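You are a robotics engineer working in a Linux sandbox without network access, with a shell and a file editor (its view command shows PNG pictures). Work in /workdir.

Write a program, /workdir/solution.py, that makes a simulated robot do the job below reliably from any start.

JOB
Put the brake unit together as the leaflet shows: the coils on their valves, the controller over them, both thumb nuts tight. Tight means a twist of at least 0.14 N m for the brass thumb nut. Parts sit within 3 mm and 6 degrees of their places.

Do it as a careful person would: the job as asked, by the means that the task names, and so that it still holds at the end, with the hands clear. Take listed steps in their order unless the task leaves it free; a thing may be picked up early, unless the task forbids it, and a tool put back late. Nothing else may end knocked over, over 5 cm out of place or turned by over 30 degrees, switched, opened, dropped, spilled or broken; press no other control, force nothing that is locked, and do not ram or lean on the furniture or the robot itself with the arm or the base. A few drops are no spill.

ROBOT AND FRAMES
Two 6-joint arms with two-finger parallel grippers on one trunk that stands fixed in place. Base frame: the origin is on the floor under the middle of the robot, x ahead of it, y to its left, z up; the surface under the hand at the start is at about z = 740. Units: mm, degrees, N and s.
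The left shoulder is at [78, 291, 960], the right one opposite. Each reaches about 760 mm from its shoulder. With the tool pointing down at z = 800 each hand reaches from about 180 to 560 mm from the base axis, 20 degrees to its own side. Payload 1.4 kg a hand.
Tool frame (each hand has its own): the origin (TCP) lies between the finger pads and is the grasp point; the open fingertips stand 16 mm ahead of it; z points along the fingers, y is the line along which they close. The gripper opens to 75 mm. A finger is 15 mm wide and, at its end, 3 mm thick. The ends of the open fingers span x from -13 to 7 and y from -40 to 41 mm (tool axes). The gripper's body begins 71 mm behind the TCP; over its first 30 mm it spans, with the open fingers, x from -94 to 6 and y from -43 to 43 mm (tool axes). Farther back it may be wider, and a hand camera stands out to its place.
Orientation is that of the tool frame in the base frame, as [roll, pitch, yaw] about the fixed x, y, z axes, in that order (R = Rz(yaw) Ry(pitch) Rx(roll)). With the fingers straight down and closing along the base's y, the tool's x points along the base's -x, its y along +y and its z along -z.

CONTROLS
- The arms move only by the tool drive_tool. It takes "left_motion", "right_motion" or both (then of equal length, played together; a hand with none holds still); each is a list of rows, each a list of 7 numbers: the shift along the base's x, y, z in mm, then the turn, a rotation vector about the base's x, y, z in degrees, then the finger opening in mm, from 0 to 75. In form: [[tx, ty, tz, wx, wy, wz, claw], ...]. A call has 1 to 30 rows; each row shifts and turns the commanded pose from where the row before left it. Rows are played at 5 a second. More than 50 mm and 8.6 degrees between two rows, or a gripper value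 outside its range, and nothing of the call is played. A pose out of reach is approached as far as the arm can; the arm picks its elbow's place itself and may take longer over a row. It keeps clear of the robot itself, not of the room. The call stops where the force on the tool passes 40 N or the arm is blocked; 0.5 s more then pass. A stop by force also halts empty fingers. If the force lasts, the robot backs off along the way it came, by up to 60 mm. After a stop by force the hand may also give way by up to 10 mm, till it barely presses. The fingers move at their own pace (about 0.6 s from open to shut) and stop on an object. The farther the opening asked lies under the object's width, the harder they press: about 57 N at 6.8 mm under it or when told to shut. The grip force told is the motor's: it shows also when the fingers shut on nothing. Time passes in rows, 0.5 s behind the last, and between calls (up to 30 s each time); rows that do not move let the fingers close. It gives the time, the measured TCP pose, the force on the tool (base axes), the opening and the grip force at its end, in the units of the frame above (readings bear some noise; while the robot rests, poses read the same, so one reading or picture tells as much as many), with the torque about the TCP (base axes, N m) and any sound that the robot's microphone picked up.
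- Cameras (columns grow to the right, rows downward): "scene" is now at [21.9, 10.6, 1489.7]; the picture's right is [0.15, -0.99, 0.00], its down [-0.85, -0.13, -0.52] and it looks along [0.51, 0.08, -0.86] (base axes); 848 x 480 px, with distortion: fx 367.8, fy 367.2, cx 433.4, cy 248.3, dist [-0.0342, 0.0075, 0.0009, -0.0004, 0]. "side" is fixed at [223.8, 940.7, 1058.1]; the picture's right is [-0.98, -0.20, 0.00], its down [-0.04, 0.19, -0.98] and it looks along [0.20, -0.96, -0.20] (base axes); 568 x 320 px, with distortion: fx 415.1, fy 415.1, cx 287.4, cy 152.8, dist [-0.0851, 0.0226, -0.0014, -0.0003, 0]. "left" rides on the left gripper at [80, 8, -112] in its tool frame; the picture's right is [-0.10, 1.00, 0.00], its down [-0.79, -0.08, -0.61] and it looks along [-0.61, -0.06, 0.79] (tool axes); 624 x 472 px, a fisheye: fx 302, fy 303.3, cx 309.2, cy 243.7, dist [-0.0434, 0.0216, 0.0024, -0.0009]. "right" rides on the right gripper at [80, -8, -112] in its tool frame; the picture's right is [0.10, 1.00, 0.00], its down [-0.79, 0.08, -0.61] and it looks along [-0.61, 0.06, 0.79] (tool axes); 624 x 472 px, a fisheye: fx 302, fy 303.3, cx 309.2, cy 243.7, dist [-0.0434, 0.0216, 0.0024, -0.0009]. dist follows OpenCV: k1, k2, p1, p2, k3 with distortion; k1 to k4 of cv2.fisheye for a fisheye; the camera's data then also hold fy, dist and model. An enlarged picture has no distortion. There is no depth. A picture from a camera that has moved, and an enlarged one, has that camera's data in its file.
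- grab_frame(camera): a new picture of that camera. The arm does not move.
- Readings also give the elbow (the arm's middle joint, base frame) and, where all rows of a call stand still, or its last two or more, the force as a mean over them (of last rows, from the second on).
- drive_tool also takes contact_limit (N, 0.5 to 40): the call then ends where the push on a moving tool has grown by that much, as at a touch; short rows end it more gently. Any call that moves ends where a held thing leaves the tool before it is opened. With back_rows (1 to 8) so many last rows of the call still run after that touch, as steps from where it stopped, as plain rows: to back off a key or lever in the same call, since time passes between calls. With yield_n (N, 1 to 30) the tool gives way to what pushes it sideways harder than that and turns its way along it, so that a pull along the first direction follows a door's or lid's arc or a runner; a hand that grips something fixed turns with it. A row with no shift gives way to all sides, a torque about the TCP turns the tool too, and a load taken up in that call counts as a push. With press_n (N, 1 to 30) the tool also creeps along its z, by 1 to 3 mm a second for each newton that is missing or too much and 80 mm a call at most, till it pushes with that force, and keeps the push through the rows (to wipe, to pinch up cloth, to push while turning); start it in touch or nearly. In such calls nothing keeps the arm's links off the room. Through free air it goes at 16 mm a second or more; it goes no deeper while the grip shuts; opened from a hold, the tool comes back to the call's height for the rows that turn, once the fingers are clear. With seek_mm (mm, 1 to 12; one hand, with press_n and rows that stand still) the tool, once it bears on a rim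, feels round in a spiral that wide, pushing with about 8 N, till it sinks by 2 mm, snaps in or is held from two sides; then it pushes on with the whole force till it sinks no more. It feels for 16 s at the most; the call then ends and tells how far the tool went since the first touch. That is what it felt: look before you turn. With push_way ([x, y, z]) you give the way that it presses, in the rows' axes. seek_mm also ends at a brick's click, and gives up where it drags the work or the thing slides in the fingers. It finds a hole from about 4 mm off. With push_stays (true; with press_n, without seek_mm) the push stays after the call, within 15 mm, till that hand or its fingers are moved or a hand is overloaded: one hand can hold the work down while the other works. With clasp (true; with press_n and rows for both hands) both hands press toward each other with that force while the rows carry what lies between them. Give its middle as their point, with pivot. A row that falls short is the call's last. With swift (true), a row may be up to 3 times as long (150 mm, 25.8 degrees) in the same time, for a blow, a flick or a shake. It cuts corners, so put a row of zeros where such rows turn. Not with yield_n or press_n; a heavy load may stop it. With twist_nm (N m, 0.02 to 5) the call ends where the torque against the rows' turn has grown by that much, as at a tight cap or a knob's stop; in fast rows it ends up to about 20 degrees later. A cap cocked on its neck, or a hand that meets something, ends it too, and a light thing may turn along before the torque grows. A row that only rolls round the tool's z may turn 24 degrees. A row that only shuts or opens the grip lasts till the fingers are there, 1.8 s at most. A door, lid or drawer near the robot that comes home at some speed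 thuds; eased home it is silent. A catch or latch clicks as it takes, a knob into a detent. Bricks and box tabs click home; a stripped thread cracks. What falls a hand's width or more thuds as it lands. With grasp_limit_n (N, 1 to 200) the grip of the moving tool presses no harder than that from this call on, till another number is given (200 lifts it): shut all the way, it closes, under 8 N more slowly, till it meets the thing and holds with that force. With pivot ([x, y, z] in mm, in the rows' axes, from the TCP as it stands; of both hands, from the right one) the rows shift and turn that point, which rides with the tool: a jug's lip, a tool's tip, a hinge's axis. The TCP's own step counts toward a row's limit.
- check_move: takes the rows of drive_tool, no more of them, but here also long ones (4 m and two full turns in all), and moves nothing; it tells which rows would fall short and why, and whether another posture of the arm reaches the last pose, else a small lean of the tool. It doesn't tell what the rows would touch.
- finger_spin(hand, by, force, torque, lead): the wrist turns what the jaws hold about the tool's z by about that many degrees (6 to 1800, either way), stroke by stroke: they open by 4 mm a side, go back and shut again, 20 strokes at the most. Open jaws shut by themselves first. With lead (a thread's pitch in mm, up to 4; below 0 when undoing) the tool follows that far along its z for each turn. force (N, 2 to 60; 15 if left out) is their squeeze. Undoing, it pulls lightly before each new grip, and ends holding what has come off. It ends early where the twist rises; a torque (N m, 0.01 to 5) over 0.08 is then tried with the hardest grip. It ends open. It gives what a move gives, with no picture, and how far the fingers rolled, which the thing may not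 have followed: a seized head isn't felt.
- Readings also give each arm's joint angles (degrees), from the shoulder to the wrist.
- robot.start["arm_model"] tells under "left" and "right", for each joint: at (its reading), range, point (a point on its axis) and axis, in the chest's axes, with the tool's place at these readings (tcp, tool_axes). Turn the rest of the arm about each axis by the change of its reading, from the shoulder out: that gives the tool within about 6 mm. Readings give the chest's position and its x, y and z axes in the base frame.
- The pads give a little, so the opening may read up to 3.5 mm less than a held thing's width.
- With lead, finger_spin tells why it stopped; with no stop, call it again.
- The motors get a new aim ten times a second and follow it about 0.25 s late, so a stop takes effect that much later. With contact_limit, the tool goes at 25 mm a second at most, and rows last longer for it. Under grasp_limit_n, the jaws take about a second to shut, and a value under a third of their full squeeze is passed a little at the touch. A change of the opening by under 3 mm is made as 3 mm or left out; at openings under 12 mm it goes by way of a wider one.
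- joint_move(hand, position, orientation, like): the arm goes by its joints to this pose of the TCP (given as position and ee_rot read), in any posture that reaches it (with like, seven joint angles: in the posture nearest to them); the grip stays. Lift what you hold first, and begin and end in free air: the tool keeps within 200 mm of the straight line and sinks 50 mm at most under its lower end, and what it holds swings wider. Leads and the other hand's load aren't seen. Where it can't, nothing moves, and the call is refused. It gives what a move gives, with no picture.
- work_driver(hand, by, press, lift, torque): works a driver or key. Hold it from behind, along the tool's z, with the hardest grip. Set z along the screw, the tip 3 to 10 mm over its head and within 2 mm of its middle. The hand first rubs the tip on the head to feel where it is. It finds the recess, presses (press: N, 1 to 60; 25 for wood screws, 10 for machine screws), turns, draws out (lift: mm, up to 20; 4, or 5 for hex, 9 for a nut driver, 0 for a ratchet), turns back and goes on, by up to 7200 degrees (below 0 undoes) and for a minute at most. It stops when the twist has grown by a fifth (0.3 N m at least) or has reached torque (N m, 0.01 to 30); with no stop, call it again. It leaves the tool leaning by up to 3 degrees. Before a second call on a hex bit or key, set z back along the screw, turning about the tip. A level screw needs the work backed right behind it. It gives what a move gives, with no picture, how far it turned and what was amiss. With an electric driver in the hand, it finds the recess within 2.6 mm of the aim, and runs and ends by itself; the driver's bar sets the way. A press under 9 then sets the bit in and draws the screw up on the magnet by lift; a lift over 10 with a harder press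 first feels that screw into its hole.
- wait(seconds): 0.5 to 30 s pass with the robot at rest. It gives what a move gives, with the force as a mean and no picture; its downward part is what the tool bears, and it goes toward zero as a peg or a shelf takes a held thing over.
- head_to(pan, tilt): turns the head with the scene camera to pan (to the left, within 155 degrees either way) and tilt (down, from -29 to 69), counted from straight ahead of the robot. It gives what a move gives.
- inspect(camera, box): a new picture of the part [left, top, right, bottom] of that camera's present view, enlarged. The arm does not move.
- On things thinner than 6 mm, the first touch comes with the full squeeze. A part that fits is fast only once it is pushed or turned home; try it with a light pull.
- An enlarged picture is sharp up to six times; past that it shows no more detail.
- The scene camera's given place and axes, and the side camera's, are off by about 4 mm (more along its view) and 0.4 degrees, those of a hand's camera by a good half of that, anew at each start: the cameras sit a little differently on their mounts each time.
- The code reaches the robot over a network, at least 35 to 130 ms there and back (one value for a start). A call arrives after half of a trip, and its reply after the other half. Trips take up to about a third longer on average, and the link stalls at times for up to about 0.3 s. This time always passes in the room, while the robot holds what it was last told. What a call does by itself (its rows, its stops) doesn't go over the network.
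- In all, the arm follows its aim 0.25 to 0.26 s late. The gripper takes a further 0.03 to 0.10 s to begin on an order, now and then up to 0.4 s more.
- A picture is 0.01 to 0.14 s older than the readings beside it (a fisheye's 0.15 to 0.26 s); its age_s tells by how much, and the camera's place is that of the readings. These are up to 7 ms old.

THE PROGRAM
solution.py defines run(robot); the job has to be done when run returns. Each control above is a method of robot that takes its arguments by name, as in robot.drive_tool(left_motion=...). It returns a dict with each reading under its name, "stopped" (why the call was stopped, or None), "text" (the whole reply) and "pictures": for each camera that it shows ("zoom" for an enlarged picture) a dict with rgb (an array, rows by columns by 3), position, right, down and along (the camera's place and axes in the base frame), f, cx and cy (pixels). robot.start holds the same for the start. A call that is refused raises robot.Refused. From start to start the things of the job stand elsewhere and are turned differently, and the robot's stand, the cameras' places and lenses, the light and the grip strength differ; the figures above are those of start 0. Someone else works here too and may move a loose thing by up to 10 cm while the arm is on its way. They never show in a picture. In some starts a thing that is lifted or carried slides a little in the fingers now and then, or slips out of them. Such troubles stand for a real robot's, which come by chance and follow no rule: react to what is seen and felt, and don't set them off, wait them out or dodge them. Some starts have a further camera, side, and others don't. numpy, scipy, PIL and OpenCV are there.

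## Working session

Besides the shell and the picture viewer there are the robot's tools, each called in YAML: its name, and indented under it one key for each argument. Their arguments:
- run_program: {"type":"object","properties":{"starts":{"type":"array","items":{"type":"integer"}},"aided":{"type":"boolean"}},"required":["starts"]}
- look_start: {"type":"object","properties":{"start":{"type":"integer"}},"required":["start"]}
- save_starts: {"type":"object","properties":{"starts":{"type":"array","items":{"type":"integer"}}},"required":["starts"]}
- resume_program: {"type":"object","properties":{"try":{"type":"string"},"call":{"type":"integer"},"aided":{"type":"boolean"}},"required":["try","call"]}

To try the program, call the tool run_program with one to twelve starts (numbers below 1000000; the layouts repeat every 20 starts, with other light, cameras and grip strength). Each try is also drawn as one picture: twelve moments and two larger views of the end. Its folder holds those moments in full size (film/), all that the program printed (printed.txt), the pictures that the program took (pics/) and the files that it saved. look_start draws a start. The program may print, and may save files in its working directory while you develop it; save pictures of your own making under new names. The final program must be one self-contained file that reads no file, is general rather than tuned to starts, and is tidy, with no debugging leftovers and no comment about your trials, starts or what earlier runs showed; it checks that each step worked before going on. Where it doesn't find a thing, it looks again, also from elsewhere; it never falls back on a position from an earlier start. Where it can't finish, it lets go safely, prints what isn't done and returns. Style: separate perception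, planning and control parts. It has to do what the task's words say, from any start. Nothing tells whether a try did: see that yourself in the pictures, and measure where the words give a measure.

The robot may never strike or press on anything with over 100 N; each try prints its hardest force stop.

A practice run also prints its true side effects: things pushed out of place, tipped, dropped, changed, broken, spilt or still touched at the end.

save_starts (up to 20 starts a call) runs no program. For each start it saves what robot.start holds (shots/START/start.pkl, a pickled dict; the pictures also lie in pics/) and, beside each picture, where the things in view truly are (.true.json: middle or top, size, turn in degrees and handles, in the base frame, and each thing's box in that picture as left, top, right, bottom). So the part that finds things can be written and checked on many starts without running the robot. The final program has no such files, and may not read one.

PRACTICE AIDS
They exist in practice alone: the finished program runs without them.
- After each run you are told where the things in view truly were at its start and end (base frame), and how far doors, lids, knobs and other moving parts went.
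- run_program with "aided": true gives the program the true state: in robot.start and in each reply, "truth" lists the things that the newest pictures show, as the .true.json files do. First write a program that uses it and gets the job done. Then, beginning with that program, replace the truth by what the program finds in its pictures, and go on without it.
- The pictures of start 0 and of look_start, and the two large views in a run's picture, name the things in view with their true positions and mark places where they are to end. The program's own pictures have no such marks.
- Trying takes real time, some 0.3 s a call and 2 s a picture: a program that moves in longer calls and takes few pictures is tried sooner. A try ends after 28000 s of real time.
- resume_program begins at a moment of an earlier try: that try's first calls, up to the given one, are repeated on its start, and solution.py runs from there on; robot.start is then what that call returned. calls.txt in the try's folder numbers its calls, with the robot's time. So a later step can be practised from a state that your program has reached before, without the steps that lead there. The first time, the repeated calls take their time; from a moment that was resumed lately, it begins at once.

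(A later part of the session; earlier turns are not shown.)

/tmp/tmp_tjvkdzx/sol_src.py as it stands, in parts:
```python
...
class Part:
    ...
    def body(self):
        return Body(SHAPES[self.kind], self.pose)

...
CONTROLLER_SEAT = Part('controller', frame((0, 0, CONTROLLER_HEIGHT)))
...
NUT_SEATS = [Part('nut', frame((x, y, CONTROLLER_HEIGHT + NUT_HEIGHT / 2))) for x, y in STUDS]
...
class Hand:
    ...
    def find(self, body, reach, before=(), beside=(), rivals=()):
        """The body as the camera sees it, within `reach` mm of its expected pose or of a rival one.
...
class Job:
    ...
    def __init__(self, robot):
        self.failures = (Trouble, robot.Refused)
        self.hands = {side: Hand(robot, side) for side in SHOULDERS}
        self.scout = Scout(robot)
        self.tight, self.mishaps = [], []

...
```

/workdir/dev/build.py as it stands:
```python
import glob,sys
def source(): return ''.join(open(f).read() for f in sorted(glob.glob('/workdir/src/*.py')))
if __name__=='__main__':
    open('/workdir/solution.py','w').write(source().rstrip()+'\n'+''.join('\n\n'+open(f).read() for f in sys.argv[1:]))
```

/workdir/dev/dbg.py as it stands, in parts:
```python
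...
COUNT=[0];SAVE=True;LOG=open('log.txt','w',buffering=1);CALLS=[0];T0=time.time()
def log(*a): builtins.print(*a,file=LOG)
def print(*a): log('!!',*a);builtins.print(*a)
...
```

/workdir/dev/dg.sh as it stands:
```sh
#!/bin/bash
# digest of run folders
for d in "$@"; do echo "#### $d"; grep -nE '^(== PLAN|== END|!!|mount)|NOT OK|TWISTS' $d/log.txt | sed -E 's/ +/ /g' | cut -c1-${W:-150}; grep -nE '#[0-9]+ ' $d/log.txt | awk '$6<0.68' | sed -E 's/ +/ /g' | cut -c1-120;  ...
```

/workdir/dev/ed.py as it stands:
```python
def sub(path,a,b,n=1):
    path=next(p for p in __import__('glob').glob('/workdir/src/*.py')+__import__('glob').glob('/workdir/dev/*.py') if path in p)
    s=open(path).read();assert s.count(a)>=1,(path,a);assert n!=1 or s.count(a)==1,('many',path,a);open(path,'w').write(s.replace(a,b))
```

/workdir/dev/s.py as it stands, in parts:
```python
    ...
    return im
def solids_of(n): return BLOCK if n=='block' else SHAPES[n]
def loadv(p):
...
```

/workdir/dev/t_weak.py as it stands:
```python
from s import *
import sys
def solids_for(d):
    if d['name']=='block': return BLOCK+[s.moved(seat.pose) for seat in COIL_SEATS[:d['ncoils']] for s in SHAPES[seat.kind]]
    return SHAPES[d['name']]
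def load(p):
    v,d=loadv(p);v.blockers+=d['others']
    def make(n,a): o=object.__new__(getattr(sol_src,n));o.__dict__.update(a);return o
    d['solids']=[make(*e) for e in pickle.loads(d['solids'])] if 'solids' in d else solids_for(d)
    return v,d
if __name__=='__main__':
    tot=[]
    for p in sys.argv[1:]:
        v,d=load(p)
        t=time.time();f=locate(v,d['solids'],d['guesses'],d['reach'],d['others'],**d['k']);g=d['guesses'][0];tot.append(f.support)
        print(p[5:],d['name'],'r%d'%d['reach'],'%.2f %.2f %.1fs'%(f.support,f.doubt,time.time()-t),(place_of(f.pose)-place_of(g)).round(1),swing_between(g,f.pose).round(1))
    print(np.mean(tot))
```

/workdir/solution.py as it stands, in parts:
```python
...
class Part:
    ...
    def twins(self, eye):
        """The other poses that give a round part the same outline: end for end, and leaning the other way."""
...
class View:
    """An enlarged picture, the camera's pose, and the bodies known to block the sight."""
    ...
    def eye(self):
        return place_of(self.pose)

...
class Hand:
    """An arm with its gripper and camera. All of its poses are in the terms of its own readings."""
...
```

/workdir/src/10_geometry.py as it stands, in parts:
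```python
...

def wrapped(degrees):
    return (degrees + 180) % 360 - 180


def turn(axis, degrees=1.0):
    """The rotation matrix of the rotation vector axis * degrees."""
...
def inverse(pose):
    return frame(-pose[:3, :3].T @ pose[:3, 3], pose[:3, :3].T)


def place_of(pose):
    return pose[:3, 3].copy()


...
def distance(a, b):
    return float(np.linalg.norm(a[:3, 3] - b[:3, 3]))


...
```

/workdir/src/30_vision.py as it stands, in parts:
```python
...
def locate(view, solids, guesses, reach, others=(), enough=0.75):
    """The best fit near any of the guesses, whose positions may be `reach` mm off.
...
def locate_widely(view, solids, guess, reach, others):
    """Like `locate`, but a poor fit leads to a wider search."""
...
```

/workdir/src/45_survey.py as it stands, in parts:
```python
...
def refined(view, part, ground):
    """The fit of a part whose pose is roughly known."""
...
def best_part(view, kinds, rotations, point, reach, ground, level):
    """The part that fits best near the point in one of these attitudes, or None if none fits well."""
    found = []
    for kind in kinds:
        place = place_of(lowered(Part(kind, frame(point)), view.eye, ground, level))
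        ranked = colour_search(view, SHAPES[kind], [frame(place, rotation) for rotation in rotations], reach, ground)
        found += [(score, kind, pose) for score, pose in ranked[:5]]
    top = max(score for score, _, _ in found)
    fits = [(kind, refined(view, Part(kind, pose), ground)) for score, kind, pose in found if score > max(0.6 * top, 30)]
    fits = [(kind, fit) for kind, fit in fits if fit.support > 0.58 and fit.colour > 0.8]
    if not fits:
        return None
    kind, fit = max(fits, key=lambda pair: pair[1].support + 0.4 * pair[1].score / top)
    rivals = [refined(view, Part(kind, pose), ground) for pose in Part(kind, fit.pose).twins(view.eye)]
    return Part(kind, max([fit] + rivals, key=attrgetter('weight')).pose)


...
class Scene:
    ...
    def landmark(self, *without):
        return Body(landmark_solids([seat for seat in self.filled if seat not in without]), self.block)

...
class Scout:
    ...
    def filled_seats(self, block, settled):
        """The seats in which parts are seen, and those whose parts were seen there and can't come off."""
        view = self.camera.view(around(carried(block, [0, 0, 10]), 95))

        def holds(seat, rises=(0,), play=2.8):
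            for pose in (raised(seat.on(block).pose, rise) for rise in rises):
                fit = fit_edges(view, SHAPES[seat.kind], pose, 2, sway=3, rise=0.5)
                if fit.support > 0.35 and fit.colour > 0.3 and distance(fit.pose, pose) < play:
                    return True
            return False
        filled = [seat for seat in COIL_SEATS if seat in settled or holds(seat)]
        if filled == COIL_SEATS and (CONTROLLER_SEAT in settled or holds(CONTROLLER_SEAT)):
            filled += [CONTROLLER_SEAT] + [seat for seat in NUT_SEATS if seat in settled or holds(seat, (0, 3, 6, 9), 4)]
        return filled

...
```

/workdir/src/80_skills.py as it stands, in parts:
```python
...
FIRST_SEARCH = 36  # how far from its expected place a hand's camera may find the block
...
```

```bash
cd /workdir/dev; cat > /tmp/e8.py <<'EOF'
from ed import sub
sub('80_skills', '''    if np.linalg.norm(target - place_of(scene.block)) < 130:
        correction = scene.block @ inverse(hand.find(scene.landmark(), FIRST_SEARCH).pose)
''', '''    with suppress(Trouble):  # where the block is in sight, it tells the arm's error
        reach = FIRST_SEARCH + distance(lookout, scene.block) / 12
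        correction = scene.block @ inverse(hand.find(scene.landmark(), reach).pose)
''')
EOF
python3 - < /tmp/e8.py; cd ..; cat > dev/lint.py <<'EOF'
import ast,re,sys,collections
sys.path.insert(0,'/workdir/dev');import build
src=build.source();tree=ast.parse(src)
for i,l in enumerate(src.split('\n'),1):
    if len(l)>120 or l!=l.rstrip(): print('long/space',i,len(l),l[:70])
words=collections.Counter(re.findall(r'[A-Za-z_]\w*',src))
defs=set()
for n in ast.walk(tree):
    if isinstance(n,(ast.FunctionDef,ast.ClassDef)): defs.add(n.name)
    if isinstance(n,(ast.Import,ast.ImportFrom)): defs|={a.asname or a.name for a in n.names}
for n in tree.body:
    if isinstance(n,ast.Assign): defs|={m.id for t in n.targets for m in ast.walk(t) if isinstance(m,ast.Name)}
print('unused',[d for d in defs if words[d]<2 and not d.startswith('__')])
import builtins
known=defs|set(dir(builtins))
for f in ast.walk(tree):
    if isinstance(f,ast.FunctionDef):
        st={m.id for m in ast.walk(f) if isinstance(m,ast.Name) and isinstance(m.ctx,ast.Store)}|{a.arg for a in ast.walk(f) if isinstance(a,ast.arg)}
        ld={m.id for m in ast.walk(f) if isinstance(m,ast.Name) and isinstance(m.ctx,ast.Load)}
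        u=st-ld-{'_','self'}
        if u: print('unused local',f.name,u)
def scope(f,outer):
    st={m.id for m in ast.walk(f) if isinstance(m,ast.Name) and isinstance(m.ctx,ast.Store)}|{a.arg for a in ast.walk(f) if isinstance(a,ast.arg)}|{h.name for h in ast.walk(f) if isinstance(h,ast.ExceptHandler)}
    u={m.id for m in ast.walk(f) if isinstance(m,ast.Name) and isinstance(m.ctx,ast.Load)}-st-outer
    if u: print('UNDEFINED',f.name,u)
for n in tree.body:
    if isinstance(n,ast.FunctionDef): scope(n,known)
    if isinstance(n,ast.ClassDef):
        for f in n.body:
            if isinstance(f,ast.FunctionDef): scope(f,known)
print(len(src.split('\n')),'lines')
EOF
python3 dev/lint.py
```

```text
long/space 885 121     fits = [(kind, refined(view, Part(kind, pose), ground)) for score,
long/space 1047 121             filled += [CONTROLLER_SEAT] + [seat for seat in NUT_SEATS 
unused ['wrapped', 'run']
unused local edges {'eye'}
1990 lines
```

```bash
cd /workdir/dev; cat > /tmp/e9.py <<'EOF'
from ed import sub
sub('10_geom', '''def wrapped(degrees):
    return (degrees + 180) % 360 - 180


''', '')
sub('/s.py', 'def solids_of', 'def wrapped(d): return (d+180)%360-180\ndef solids_of')
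sub('45_survey', '''    fits = [(kind, refined(view, Part(kind, pose), ground)) for score, kind, pose in found if score > max(0.6 * top, 30)]
''', '''    fits = [(kind, refined(view, Part(kind, pose), ground))
            for score, kind, pose in found if score > max(0.6 * top, 30)]
''')
sub('45_survey', '''            filled += [CONTROLLER_SEAT] + [seat for seat in NUT_SEATS if seat in settled or holds(seat, (0, 3, 6, 9), 4)]
''', '''            filled.append(CONTROLLER_SEAT)
            filled += [seat for seat in NUT_SEATS if seat in settled or holds(seat, (0, 3, 6, 9), 4)]
''')
sub('90_job', '''        self.failures = (Trouble, robot.Refused)
''', '''        self.failures = (Trouble, robot.Refused, np.linalg.LinAlgError, cv2.error)
''')
EOF
python3 - < /tmp/e9.py; cd ..; python3 dev/lint.py; python3 dev/build.py dev/dbg.py
```

```text
unused ['run']
unused local edges {'eye'}
1988 lines
```

run_program:
  starts: [129,113]

```text
start 129: the program ran to its end; ended at 1476 s after 952 calls; force stops 0; side effects: none; picture: runs/025_start129/film.png
truly, at the start (base frame, mm): yellow valve coil middle [508.0, 130.0, 759.0], turned 6.0 degrees; yellow valve coil middle [456.0, 231.0, 759.0], turned -33.0 degrees; yellow valve coil middle [491.0, 301.0, 751.0], turned 152.0 degrees; blue valve coil middle [373.0, 48.0, 750.0], turned -90.0 degrees; blue valve coil middle [603.0, 135.0, 759.0], turned 127.0 degrees; blue valve coil middle [410.0, 143.0, 759.0], turned -121.0 degrees; brake controller middle [595.0, -214.0, 772.0], turned -10.0 degrees; brass thumb nut middle [319.0, -195.0, 747.0], turned -126.0 degrees; brass thumb nut middle [404.0, -361.0, 747.0], turned 25.0 degrees; brake valve block middle [522.0, -40.0, 791.0],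 turned -90.0 degrees; short blue kit board middle [505.0, -40.0, 748.0], turned -90.0 degrees; return label middle [500.0, 710.0, 815.0], turned -90.0 degrees; label feeder middle [526.0, 710.0, 777.0], turned -90.0 degrees
truly, at the end (base frame, mm): yellow valve coil middle [514.0, -10.0, 805.0], turned 47.0 degrees; yellow valve coil middle [514.0, -70.0, 805.0], turned -82.0 degrees; yellow valve coil middle [514.0, -39.0, 805.0], turned 111.0 degrees; blue valve coil middle [475.0, -9.0, 805.0], turned 152.0 degrees; blue valve coil middle [474.0, -69.0, 805.0], turned 69.0 degrees; blue valve coil middle [474.0, -39.0, 805.0], turned -151.0 degrees; brake controller middle [494.0, -40.0, 818.0], turned -90.0 degrees; brass thumb nut middle [527.0, 13.0, 833.0], turned -57.0 degrees; brass thumb nut middle [469.0, -91.0, 833.0], turned 136.0 degrees; return label middle [500.0, 710.0, 815.0], turned -90.0 degrees; label feeder middle [526.0, 710.0, 777.0], turned -90.0 degrees
The brake unit is assembled, and both nuts are tight.

start 113: the program ran to its end; ended at 1343 s after 818 calls; force stops 0; side effects: none; picture: runs/025_start113/film.png
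truly, at the start (base frame, mm): yellow valve coil middle [500.0, 201.0, 759.0], turned -46.0 degrees; yellow valve coil middle [417.0, 283.0, 759.0], turned -5.0 degrees; yellow valve coil middle [490.0, 341.0, 759.0], turned -130.0 degrees; blue valve coil middle [413.0, 157.0, 759.0], turned 71.0 degrees; blue valve coil middle [646.0, 209.0, 751.0], turned -83.0 degrees; blue valve coil middle [452.0, 209.0, 759.0], turned 58.0 degrees; brake controller middle [565.0, -36.0, 772.0], turned 20.0 degrees; brass thumb nut middle [361.0, -70.0, 747.0], turned 93.0 degrees; brass thumb nut middle [277.0, -63.0, 747.0], turned 7.0 degrees; brake valve block middle [522.0, 110.0, 791.0], turned -90.0 degrees; short blue kit board middle [505.0, 110.0, 748.0], turned -90.0 degrees
truly, at the end (base frame, mm): yellow valve coil middle [515.0, 140.0, 805.0], turned 144.0 degrees; yellow valve coil middle [514.0, 80.0, 805.0], turned -56.0 degrees; yellow valve coil middle [515.0, 109.0, 805.0], turned -164.0 degrees; blue valve coil middle [475.0, 110.0, 805.0], turned 26.0 degrees; blue valve coil middle [475.0, 140.0, 805.0], turned -128.0 degrees; blue valve coil middle [475.0, 80.0, 805.0], turned -91.0 degrees; brake controller middle [495.0, 110.0, 818.0], turned -91.0 degrees; brass thumb nut middle [528.0, 162.0, 833.0], turned -178.0 degrees; brass thumb nut middle [470.0, 58.0, 833.0], turned 110.0 degrees
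The brake unit is assembled, and both nuts are tight.
```

```bash
cd /workdir; W=150 dev/dg.sh runs/025_* | grep -vE 'PLAN.*SEAT' ; ls runs/025_start113 | grep -vE '^(o|v)[0-9]|scene[0-9]'
```

```text
#### runs/025_start113
4:mount left [-1.3 0.8 0.6]
8:mount right [-3.5 -2.1 3.9]
413:== PLAN 0s cost 4.1 nut left tilt 18 w 25 [528. 169. 842.8] 0 angle 120
567: TWISTS [ 3 4 0 -1 -1 0 5 2 6 3 2 7 2 3 5 4 3 4 5 3 5 5 2 4]
594: TWISTS [ 2 3 7 5 5 9 5 1 2 0 2 4 4 3 3 2 0 1 4 2 -2 4 7 7]
625: TWISTS [ 2 3 3 3 9 3 3 1 1 2 -2 3 1 -2 -1 3 -4 0 -4 3 -2 0 7 8]
636: TWISTS [19 16 25 57]
686:== PLAN 0s cost 3.9 nut left tilt 12 w 25 [469.8 65.1 842.8] 0 angle 120
832: TWISTS [ 1 0 7 6 4 2 4 4 -1 -3 -1 -1 2 1 5 3 8 0 3 3 5 3 2 5]
859: TWISTS [ 2 6 -4 -3 -3 -2 1 3 3 0 4 2 2 1 -2 -4 -3 2 4 1 1 -4 -1 -2]
890: TWISTS [ 3 7 0 2 2 2 5 5 6 5 7 10 3 4 -2 2 2 5 3 2 1 0 2 1]
921: TWISTS [ 1 2 -1 2 0 3 0 6 2 6 5 8 4 1 0 0 6 4 4 6 0 5 -2 5]
937: TWISTS [ 3 10 10 14 -3 15 17 26 37]
938: l release<stroke c812 t1336 [468.6 56.6 846.6] lag [0. 0. 0.] [0. 0. 0.] F [ 0.1 -0.6 -0.5] M [ 1. -2. -1.] gap 42.9 0.0 NOT OK ean force: [-0.02
943:!! The brake unit is assembled, and both nuts are tight.
944:== END real 1054
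14: #3 yellow r28 sup 0.60 col 1.0 doubt 0.35 d [ 3.2 -7.1 -9.9] rot [-1.8 7.6 -0. ] 2.8s
15: #4 yellow r38 sup 0.60 col 1.0 doubt 0.35 d [ 3.2 -7.1 -9.9] rot [-16.6 10.2 0.7] 3.0s
16: #5 yellow r38 sup 0.57 col 1.9 doubt 0.74 d [ 9.6 -8.1 -10.6] rot [-34.3 -29.6 -10.3] 2.3s
18: #7 yellow r28 sup 0.44 col -0.8 doubt 0.44 d [ 9.2 -8.4 -19.1] rot [ -2.2 -3.5 -35.8] 2.6s
19: #8 yellow r38 sup 0.51 col 1.9 doubt 0.89 d [ 13. -5.8 -17. ] rot [-29.3 18.7 -29.6] 2.4s
20: #9 yellow r38 sup 0.49 col 1.9 doubt 0.74 d [ 7.9 -6.7 -10.6] rot [-31.7 6.4 -41.7] 2.4s
58: #21 yellow r28 sup 0.58 col 1.9 doubt 0.32 d [-1.6 -8.5 -4.6] rot [-2.9 -5.4 -0. ] 2.4s
59: #22 yellow r38 sup 0.58 col 0.9 doubt 0.38 d [ 3.1 -9.6 -10.4] rot [-15.3 6. -0. ] 2.7s
60: #23 yellow r38 sup 0.58 col 1.9 doubt 0.32 d [-1.6 -8.5 -4.6] rot [-34.7 -8.4 -1.8] 2.9s
61: #24 yellow r28 sup 0.46 col 1.5 doubt 0.57 d [ 5.2 -9.3 -6.2] rot [-34.7 25.8 -27.1] 3.0s
62: #25 yellow r38 sup 0.48 col 1.6 doubt 0.51 d [ 5.6 -8.5 -7. ] rot [-19.7 21.7 -13.9] 3.5s
63: #26 yellow r38 sup 0.48 col 1.6 doubt 0.51 d [ 5.7 -8.5 -7.1] rot [-5.9 15.9 -5.2] 3.4s
64: #27 yellow r28 sup 0.51 col 1.9 doubt 0.90 d [ 9.5 -13.2 -13.6] rot [-35.1 21.9 -28.8] 2.2s
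65: #28 yellow r38 sup 0.51 col 1.9 doubt 0.92 d [ 11.7 -11.1 -16.6] rot [-30.3 11.2 -33.2] 2.6s
66: #29 yellow r38 sup 0.52 col 1.9 doubt 0.89 d [ 9.5 -13.3 -13.8] rot [-38. -6.6 -45.3] 2.4s
123: #45 yellow r28 sup 0.58 col 0.9 doubt 0.64 d [ 3.4 -3.7 -9. ] rot [ 7.3 -1.6 0. ] 2.5s
124: #46 yellow r38 sup 0.60 col 0.8 doubt 0.39 d [ 2.5 -5.8 -10.7] rot [-12.4 18.8 -0.3] 3.1s
125: #47 yellow r38 sup 0.62 col 1.2 doubt 0.79 d [ 6.8 -0.6 -19. ] rot [ 0.3 18.1 4.1] 2.7s
127: #49 yellow r28 sup 0.33 col -1.0 doubt 0.82 d [ 10.1 4.3 -55.2] rot [-1.1 6.4 13.8] 2.9s
166: #63 blue r28 sup 0.58 col 0.8 doubt 0.39 d [ 5.3 -9.5 -10.2] rot [-1. 7.3 -0.1] 2.3s
167: #64 blue r38 sup 0.58 col 0.8 doubt 0.39 d [ 5.3 -9.5 -10.2] rot [-16. 8. 0.6] 2.7s
168: #65 blue r38 sup 0.58 col 0.8 doubt 0.39 d [ 5.3 -9.5 -10.2] rot [-33. 8.7 1.5] 2.8s
169: #66 blue r28 sup 0.53 col 1.0 doubt 0.86 d [ 38.9 -9.7 -44.8] rot [ -8. 22. -13.8] 2.8s
171: #68 blue r28 sup 0.56 col 1.5 doubt 0.81 d [ 10.3 -9.5 -11.4] rot [-11.8 20. -15. ] 2.2s
172: #69 blue r38 sup 0.57 col 1.5 doubt 0.80 d [ 10.3 -9.5 -11.4] rot [-20.3 11.7 -24.5] 2.6s
226: #86 blue r28 sup 0.58 col 1.6 doubt 0.30 d [ 2.6 -7.1 -4.2] rot [ 1.9 -1.4 -0.1] 2.8s
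229: #89 blue r28 sup 0.47 col 1.4 doubt 0.86 d [ 17. 9.2 -51.4] rot [-14.1 39.1 2.6] 2.4s
268: #102 blue r28 sup 0.60 col 1.7 doubt 0.31 d [-0.1 -8.9 -5.2] rot [-4.5 -6.4 0.1] 2.5s
269: #103 blue r38 sup 0.60 col 1.7 doubt 0.32 d [-0.1 -8.9 -5.2] rot [-19.2 -9.4 -0.6] 2.9s
270: #104 blue r38 sup 0.60 col 1.7 doubt 0.31 d [-0.1 -8.9 -5.2] rot [-35.9 -12.8 -1.9] 2.9s
271: #105 blue r28 sup 0.44 col 0.5 doubt 0.54 d [ 9.1 -10.3 -5.9] rot [-19.6 38.5 -23.3] 2.8s
272: #106 blue r38 sup 0.44 col 0.5 doubt 0.54 d [ 9. -10.2 -5.7] rot [ -2.6 32. -16.7] 3.0s
273: #107 blue r38 sup 0.44 col 0.5 doubt 0.54 d [ 9.1 -10.3 -5.9] rot [ 3.5 24.2 -3.2] 3.0s
274: #108 blue r28 sup 0.28 col -1.5 doubt 0.54 d [ 8.3 -12.1 4. ] rot [ 6.2 -31.8 -33.4] 2.5s
275: #109 blue r38 sup 0.51 col 1.6 doubt 1.18 d [ 41.4 -20.1 -38.4] rot [ -9.8 25. -47.4] 2.7s
276: #110 blue r38 sup 0.52 col 1.1 doubt 0.65 d [ 8.4 -11.8 -7.6] rot [-26.6 19.3 -47.5] 2.7s
373: #139 nut r28 sup 0.59 col 2.9 doubt 0.31 d [ 1. -11. -8.9] rot [-1.7 1. -0. ] 2.0s
374: #140 nut r38 sup 0.61 col 2.9 doubt 0.30 d [ 1.1 -11.1 -9.2] rot [-12. -9.6 0.5] 2.1s
375: #141 nut r38 sup 0.61 col 2.9 doubt 0.30 d [ 1.1 -11.2 -9.2] rot [-23.8 -21.7 0.7] 2.0s
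376: #142 nut r28 sup 0.54 col 2.3 doubt 0.37 d [-1.9 -9.7 -5.3] rot [-16.4 24.3 -23.1] 1.6s
378: #144 nut r28 sup 0.57 col 2.9 doubt 0.35 d [ 2.6 -11.5 -8.5] rot [11.9 48.7 -8.4] 1.8s
379: #145 nut r38 sup 0.57 col 2.9 doubt 0.35 d [ 2.6 -11.5 -8.5] rot [ -1.6 43.9 -14. ] 2.1s
380: #146 nut r38 sup 0.57 col 2.9 doubt 0.35 d [ 2.6 -11.5 -8.5] rot [-16.8 37.8 -20. ] 2.1s
645: #202 nut r28 sup 0.61 col 2.9 doubt 0.35 d [ -0.7 -11.3 -8.7] rot [-1.5 1.7 0.1] 1.6s
646: #203 nut r38 sup 0.61 col 2.9 doubt 0.35 d [ -0.7 -11.3 -8.7] rot [ -6.2 -12.6 -0.4] 1.8s
647: #204 nut r38 sup 0.61 col 2.9 doubt 0.35 d [ -0.7 -11.3 -8.7] rot [-11.4 -28.8 0.1] 1.8s
648: #205 nut r28 sup 0.57 col 2.3 doubt 0.49 d [-2.8 -9.2 -4.3] rot [-24. 26.5 -27.5] 1.5s
650: #207 nut r28 sup 0.43 col 2.3 doubt 0.47 d [-0.5 -7.4 -4.8] rot [-22.9 25.5 -30.7] 1.6s
651: #208 nut r38 sup 0.43 col 2.3 doubt 0.47 d [-0.5 -7.4 -4.8] rot [-35.2 16.2 -32.6] 1.9s
652: #209 nut r38 sup 0.61 col 2.9 doubt 0.35 d [ 0.5 -11.6 -8.3] rot [-15. 15.5 -0.8] 1.9s
#### runs/025_start129
4:mount left [-2. 0.5 2.8]
8:mount right [1.4 2.3 1.3]
293:== PLAN 3s cost 13.5 blue left tilt -42 w 22 [369.8 46.2 750.8] 90 -> [285. 105. 753.3] 12 RELAY
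485:== PLAN 0s cost 6.2 nut left tilt 36 w 25 [525. 11. 833.3] 0 angle 100
669: TWISTS [6 8 7 7 6 7 4 5 5 0 7 6 5 6 6 4 6 4 1 4]
692: TWISTS [-4 -2 2 5 2 5 1 9 11 10 9 15 8 9 11 7 9 7 6 9]
719: TWISTS [ 1 1 3 -1 4 2 4 6 12 9 6 4 13 2 0 9 11 14 12 12]
746: TWISTS [ 0 -3 2 3 1 5 8 8 7 7 3 14 12 9 5 5 8 13 13 5]
773: TWISTS [-4 -1 1 -1 1 6 1 10 5 -2 5 8 2 6 11 13 16 24 23 22]
783: TWISTS [-10 19 59]
833:== PLAN 0s cost 3.9 nut right tilt 6 w 25 [467.5 -93.3 833.3] 0 angle 120
981: TWISTS [ 2 3 6 4 4 9 10 7 2 1 2 7 0 5 3 2 2 2 2 6 2 0 -1 1]
1009: TWISTS [ 2 7 2 1 -4 1 1 4 4 3 1 6 1 -1 5 3 4 -1 2 6 4 6 9 4]
1041: TWISTS [-1 1 1 3 -3 0 0 -4 2 3 4 3 -3 0 0 2 0 4 1 4 2 3 4 -1]
1073: TWISTS [ 0 5 1 -5 -3 -3 -3 3 -1 -1 3 4 2 2 1 4 3 6 5 10 11 16 24 27]
1084: TWISTS [22 43]
1090:!! The brake unit is assembled, and both nuts are tight.
1091:== END real 1133
14: #3 yellow r28 sup 0.61 col 1.6 doubt 0.26 d [ 5.4 2.5 -5.8] rot [0.7 3.2 0.1] 2.8s
15: #4 yellow r38 sup 0.61 col 1.6 doubt 0.26 d [ 5.4 2.5 -5.8] rot [-14.3 3. 0.3] 3.3s
16: #5 yellow r38 sup 0.59 col 2.3 doubt 0.33 d [ 3.7 2.6 -4.6] rot [-31.6 -5.3 -1.3] 3.1s
17: #6 yellow r28 sup 0.43 col 1.4 doubt 0.72 d [ 29.4 4.2 -19.9] rot [-22.7 22.1 -19.3] 3.1s
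18: #7 yellow r38 sup 0.43 col 1.4 doubt 0.74 d [ 28.9 4.2 -19.5] rot [-10.4 18.7 -10.4] 3.2s
20: #9 yellow r28 sup 0.39 col -0.9 doubt 0.95 d [20.5 0.5 -0.1] rot [ 5.5 -33.5 -35.6] 2.8s
21: #10 yellow r38 sup 0.50 col 2.2 doubt 1.04 d [ 36.3 3.4 -27.8] rot [-21.6 10.6 -29.9] 2.7s
22: #11 yellow r38 sup 0.54 col 2.2 doubt 0.92 d [ 32.8 -2.9 -25.1] rot [-34. -3.6 -48.2] 2.4s
74: #25 yellow r28 sup 0.67 col 1.5 doubt 0.22 d [ 5.6 3.5 -5. ] rot [0.7 3. 0. ] 2.7s
75: #26 yellow r38 sup 0.67 col 1.5 doubt 0.22 d [ 5.6 3.5 -5. ] rot [-13.9 -0.1 0.8] 3.0s
76: #27 yellow r38 sup 0.67 col 1.5 doubt 0.22 d [ 5.6 3.5 -5. ] rot [-30.6 -3.5 0.4] 3.2s
78: #29 yellow r28 sup 0.41 col -0.5 doubt 0.78 d [ 48.7 -4.2 -44.2] rot [ 5.7 -3.7 6.9] 2.8s
79: #30 yellow r38 sup 0.47 col 2.2 doubt 1.03 d [ 45.2 -3.1 -28.8] rot [-21.2 -1.7 -32.3] 2.9s
80: #31 yellow r38 sup 0.57 col 0.5 doubt 0.76 d [ 29.8 -0.9 -25.5] rot [-29.7 -7.3 -40.2] 2.8s
134: #47 yellow r28 sup 0.57 col 2.2 doubt 0.32 d [5.2 3.3 4.1] rot [ 4.3 -5.7 -0.1] 2.9s
135: #48 yellow r38 sup 0.58 col 2.2 doubt 0.32 d [5.3 3.4 4. ] rot [-9.9 -1.2 -1.2] 3.1s
136: #49 yellow r38 sup 0.57 col 2.2 doubt 0.32 d [5.2 3.3 4.1] rot [-26.1 3.9 -1.7] 3.0s
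137: #50 yellow r28 sup 0.53 col -1.2 doubt 0.37 d [2.9 0.5 3.9] rot [-2.3 14.7 4.2] 3.0s
138: #51 yellow r38 sup 0.53 col -1.2 doubt 0.37 d [2.9 0.5 3.9] rot [ 4.7 17.2 17.3] 3.6s
139: #52 yellow r38 sup 0.53 col -1.2 doubt 0.37 d [2.9 0.5 3.9] rot [12.7 19.8 32.2] 3.5s
140: #53 yellow r28 sup 0.59 col 0.2 doubt 0.62 d [20.2 7.3 -2.6] rot [-3.8 13.7 1.8] 2.3s
141: #54 yellow r38 sup 0.57 col 0.7 doubt 0.54 d [13. 6.4 5.8] rot [-10.6 12.5 -5.3] 3.1s
142: #55 yellow r38 sup 0.60 col 0.9 doubt 0.47 d [20.3 7.6 -8.4] rot [-30.8 34.1 -22.3] 3.0s
181: #67 blue r28 sup 0.62 col 2.0 doubt 0.29 d [ 3.8 5.9 -0.6] rot [-0.2 -4.9 -0.1] 2.8s
182: #68 blue r38 sup 0.62 col 2.0 doubt 0.29 d [ 3.8 5.9 -0.6] rot [-14.7 -8.8 -0.9] 3.1s
183: #69 blue r38 sup 0.62 col 2.0 doubt 0.29 d [ 3.8 5.9 -0.6] rot [-31.1 -13.1 -1.8] 3.2s
185: #71 blue r28 sup 0.51 col 1.7 doubt 0.94 d [ 32.5 -0. -23.5] rot [-13.4 11.2 -19.7] 2.2s
186: #72 blue r38 sup 0.51 col 1.7 doubt 0.94 d [ 32.5 -0. -23.5] rot [-19.3 0.3 -28.4] 2.5s
187: #73 blue r38 sup 0.51 col 1.7 doubt 0.94 d [ 32.5 -0. -23.5] rot [-25.8 -12.3 -38. ] 2.6s
243: #89 blue r28 sup 0.64 col 1.4 doubt 0.23 d [ 4.8 2.1 -2.6] rot [1.3 2.5 0. ] 2.7s
244: #90 blue r38 sup 0.65 col 1.3 doubt 0.23 d [ 4.8 2.1 -2.6] rot [-13.1 -1.3 0.6] 3.0s
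245: #91 blue r38 sup 0.64 col 1.4 doubt 0.23 d [ 4.8 2.1 -2.6] rot [-29.6 -5.8 0.2] 3.1s
246: #92 blue r28 sup 0.42 col 0.8 doubt 0.64 d [ 27.9 -6.6 -15.7] rot [-17.1 30.8 -25.2] 2.8s
248: #94 blue r28 sup 0.41 col 1.6 doubt 0.93 d [ 42.2 -8.5 -29.3] rot [ -4.5 25.4 -33. ] 2.2s
249: #95 blue r38 sup 0.60 col 2.1 doubt 0.34 d [ 1.9 2.3 -2.8] rot [-18.1 62.9 -21.8] 2.6s
250: #96 blue r38 sup 0.56 col 1.4 doubt 0.44 d [ 7. 1.3 -5.6] rot [-25.6 39.5 -34. ] 2.7s
296: #110 blue r28 sup 0.65 col 0.4 doubt 0.36 d [ 7.8 10.1 -3.4] rot [0.1 0.1 1.1] 2.3s
297: #111 blue r38 sup 0.65 col 0.4 doubt 0.36 d [ 7.8 10.1 -3.4] rot [ 0.3 0.1 16.1] 2.5s
298: #112 blue r38 sup 0.65 col 0.4 doubt 0.36 d [ 7.8 10.1 -3.4] rot [-0.4 0.2 33.1] 2.5s
299: #113 blue r28 sup 0.51 col -1.5 doubt 1.62 d [ 18.5 12.6 -45.2] rot [-0.9 -2.8 0.6] 1.6s
300: #114 blue r38 sup 0.42 col 2.2 doubt 1.77 d [ 92.8 14.2 -85. ] rot [-3. 28. -8.4] 2.1s
301: #115 blue r38 sup 0.65 col 0.4 doubt 0.36 d [ 8.4 10.2 -4.6] rot [ 13.3 53.4 -25.8] 2.7s
336: #122 blue r28 sup 0.65 col 1.3 doubt 0.31 d [-1.4 3.4 7. ] rot [ 6.2 -0.2 0. ] 2.5s
337: #123 blue r38 sup 0.65 col 1.3 doubt 0.31 d [-1.3 3.6 6.8] rot [-1.5 12.8 0.2] 2.8s
338: #124 blue r38 sup 0.65 col 1.3 doubt 0.31 d [-1.4 3.4 7. ] rot [-9.9 27.4 1.6] 2.9s
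340: #126 blue r28 sup 0.59 col 0.9 doubt 0.62 d [1.6 8.5 6.1] rot [10. 14.9 13.3] 2.2s
341: #127 blue r38 sup 0.58 col 0.9 doubt 0.59 d [1.2 8.4 5.9] rot [-3.4 22.5 6.6] 2.5s
342: #128 blue r38 sup 0.59 col 0.9 doubt 0.62 d [1.6 8.5 6.1] rot [-18.3 24.2 1.1] 2.7s
429: #153 nut r28 sup 0.64 col 2.9 doubt 0.29 d [ 7.1 3.6 -0.6] rot [ 1.1 1. -0.1] 1.8s
430: #154 nut r38 sup 0.64 col 2.9 doubt 0.28 d [ 7.1 3.6 -0.6] rot [ -6.1 -12. -0.1] 2.2s
431: #155 nut r38 sup 0.64 col 2.9 doubt 0.29 d [ 7.1 3.6 -0.6] rot [-14.9 -26.7 -0.5] 2.2s
432: #156 nut r28 sup 0.38 col 2.0 doubt 0.46 d [12.3 -3.6 -8.5] rot [-2.4 -2.2 -1.9] 1.6s
433: #157 nut r38 sup 0.40 col 1.8 doubt 0.47 d [10.5 -0.9 -6.1] rot [-4.3 -6.9 2.9] 1.9s
435: #159 nut r28 sup 0.34 col 1.9 doubt 0.68 d [ 14.5 -4.6 -10.2] rot [-3.6 2.6 -5.6] 1.8s
436: #160 nut r38 sup 0.30 col 2.0 doubt 0.63 d [12.6 -3.8 -8.9] rot [-11.9 -1. -10.6] 2.0s
437: #161 nut r38 sup 0.34 col 1.9 doubt 0.68 d [ 14.5 -4.6 -10.2] rot [-26.8 1.7 -27.6] 2.1s
792: #233 nut r28 sup 0.64 col 3.0 doubt 0.33 d [ 3.4 2.2 -3.3] rot [ 0.8 0.7 -0.2] 1.8s
793: #234 nut r38 sup 0.64 col 2.9 doubt 0.32 d [ 3.3 2.2 -3.1] rot [-13.5 -3.2 0.2] 2.0s
794: #235 nut r38 sup 0.64 col 3.0 doubt 0.33 d [ 3.4 2.2 -3.3] rot [-30.1 -7.6 -0.2] 2.0s
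795: #236 nut r28 sup 0.49 col 2.4 doubt 0.93 d [ 16.2 1. -18.1] rot [ -2.2 -14.5 31.7] 1.5s
797: #238 nut r28 sup 0.50 col 2.3 doubt 0.40 d [-0.2 1.7 4.2] rot [30.1 20.6 17.5] 1.8s
798: #239 nut r38 sup 0.43 col 2.0 doubt 0.47 d [ 2.4 1.6 -2.4] rot [14.9 10.6 9.8] 2.2s
799: #240 nut r38 sup 0.51 col 2.2 doubt 0.32 d [-1. 1.8 5.7] rot [25.1 42.2 -0.1] 2.1s
calls.txt
film
film.png
log.txt
pics
printed.txt
solution.py
```

View /workdir/runs/025_start113/film.png

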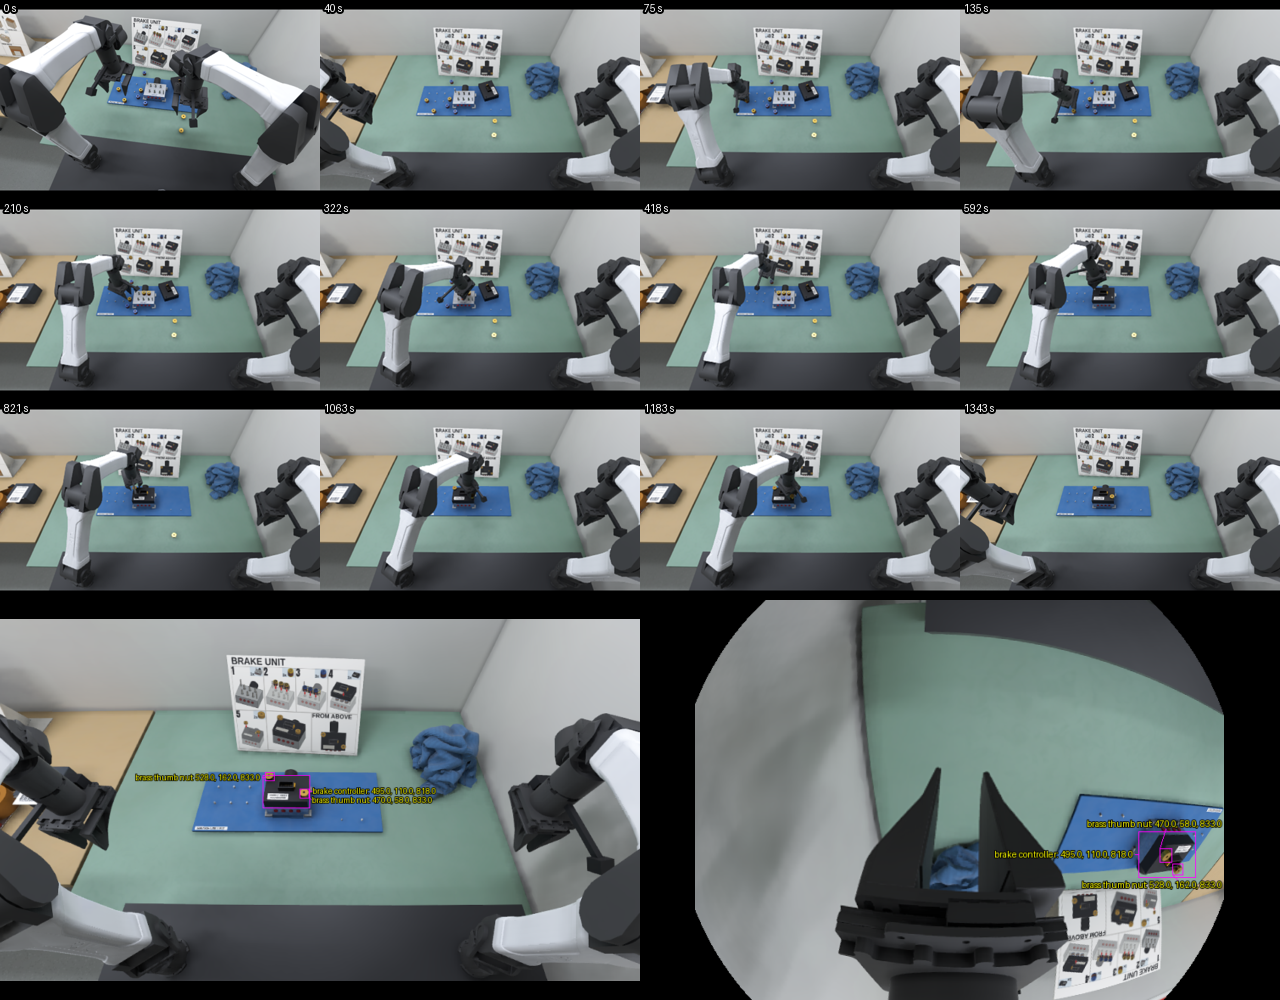

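```bash
cd /workdir; sed -n '932,941p' runs/025_start113/log.txt | cut -c1-640; cd dev; cat > /tmp/e10.py <<'EOF'
from ed import sub
sub('70_hand', '''        fits = [locate_widely(view, body.solids, pose, reach, others) for pose in (body.pose, *rivals)]
''', '''        fits = [locate_widely(view, body.solids, body.pose, reach, others)]
        if rivals:
            fits.append(locate(view, body.solids, rivals, reach, others))
''')
sub('dbg', '''COUNT[0]+=1
''', '''COUNT[0]+=1
    if sys._getframe(1).f_code.co_name=='find': log('  rival %d sup %.2f w %.0f'%(COUNT[0],f.support,f.weight));return f
''')
sub('dbg', "'r%g sup %.2f col %.1f doubt %.2f'%(reach,f.support,f.colour,f.doubt)", "'r%g sup %.2f col %.1f doubt %.2f w %.0f'%(reach,f.support,f.colour,f.doubt,f.weight)")
EOF
python3 - < /tmp/e10.py
```

```text
    l swing<feel c807 t1330 [469.7  55.8 846.5] lag [ 1.9  0.7 -1.9] [-0.1 -0.3  1.1] F [ 2.7 -1.2  1.6] M [1. 6. 1.] gap 23.4 52.8 
    l swing<feel c808 t1331 [469.   55.8 846.6] lag [ 1.5  0.5 -1.8] [-0.3 -0.3  1.8] F [-4.3  2.4 -0.6] M [-1.  1. 20.] gap 23.1 52.8 
    l swing<feel c809 t1332 [468.7  55.9 846.5] lag [ 1.6  0.4 -2. ] [-0.4 -0.3  2. ] F [ 0.3 -1.2  2.1] M [ 3.  5. 19.] gap 23.0 53.0 
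    l swing<feel c810 t1333 [468.4  55.9 846.6] lag [ 1.6  0.2 -1.9] [-0.6 -0.4  2.2] F [ 3.8 -2.6  1.3] M [12. 10. 26.] gap 23.0 52.8 
    l swing<feel c811 t1334 [468.5  56.3 846.4] lag [ 2.   0.4 -2.1] [-0.7 -0.2  3.2] F [-4.9  2.1  0.6] M [-12.  -6.  39.] gap 22.9 52.9 
     TWISTS [ 3 10 10 14 -3 15 17 26 37]
    l release<stroke c812 t1336 [468.6  56.6 846.6] lag [0. 0. 0.] [0. 0. 0.] F [ 0.1 -0.6 -0.5] M [ 1. -2. -1.] gap 42.9 0.0 NOT OK ean force: [-0.02, 0.05, -0.18] | right_moment: [-0.01, 0.0, 0.02] | right_finger_gap: 24.1 | right_grip_force: 0.1 | right_joint angles: [-23.1, -4.3, 0.0, 108.8, 75.2, 90.1, -23.1] | right_elbow: [60.0, -300.0, 1222.9] | left joints allow a turn about the tool's z of: [150.0, -80.0] | chest position: [0.1, -0.0, 959.9] | chest axes: [[1.0, 0.0, 0.0], [0.0, 1.0, 0.0], [0.0, 0.0, 1.0]] | head pan, tilt: [0.1, 58.0]
    l withdraw<screw_nut c813 t1337 [467.8  57.5 865.7] lag [-0.8  0.9 -2.9] [-0.   0.1 -0.1] F [ 0.8 -0.6 -0.5] M [1. 1. 3.] gap 42.9 0.1 
    l withdraw<screw_nut c814 t1338 [468.1  56.9 903.1] lag [-0.5  0.3 -1.5] [-0.1 -0.1 -0.1] F [-1.8  0.  -0.6] M [ 0. -3.  3.] gap 42.9 0.0 
    l travel<step c815 t1343 [249.  461.  977.9] lag [-1.   1.  -2.1] [0.4 0.  0.2] F [1.3 0.7 0.6] M [ 2. -1.  1.] gap 42.9 0.0 
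```

```bash
cd /workdir; python3 dev/lint.py; python3 dev/build.py dev/dbg.py; cat > dev/t_smoke.py <<'EOF'
import os,sys;os.makedirs('/tmp/smoke',exist_ok=True)
from t_weak import *
v,d=load('runs/023_start97/v313.pkl');os.chdir('/tmp/smoke');sys.path.insert(0,'/workdir')
import solution as S
h=S.Hand.__new__(S.Hand);h.pose=v.pose;h.mount=np.eye(4);h.side='left'
v=S.View(dict(rgb=v.rgb,f=v.f,cx=v.centre[0],cy=v.centre[1]),v.pose,[1,1,1]);h.view=lambda *a:v
p=S.Part('nut',d['guesses'][0]);print(h.find(p.body,28,rivals=p.twins(S.HEAD_CAMERA)).pose[:3,3]);print(open('log.txt').read())
EOF
python3 dev/t_smoke.py; rm -rf __pycache__
```

```text
unused ['run']
unused local edges {'eye'}
1990 lines
[ 435.4 -322.9  745.6]
  #1 nut r28 sup 0.92 col 1.9 doubt 0.17 w 88 d [0.8 1.2 0.7] rot [0.2 0.1 0.1] 0.2s
  rival 2 sup 0.46 w 18
```

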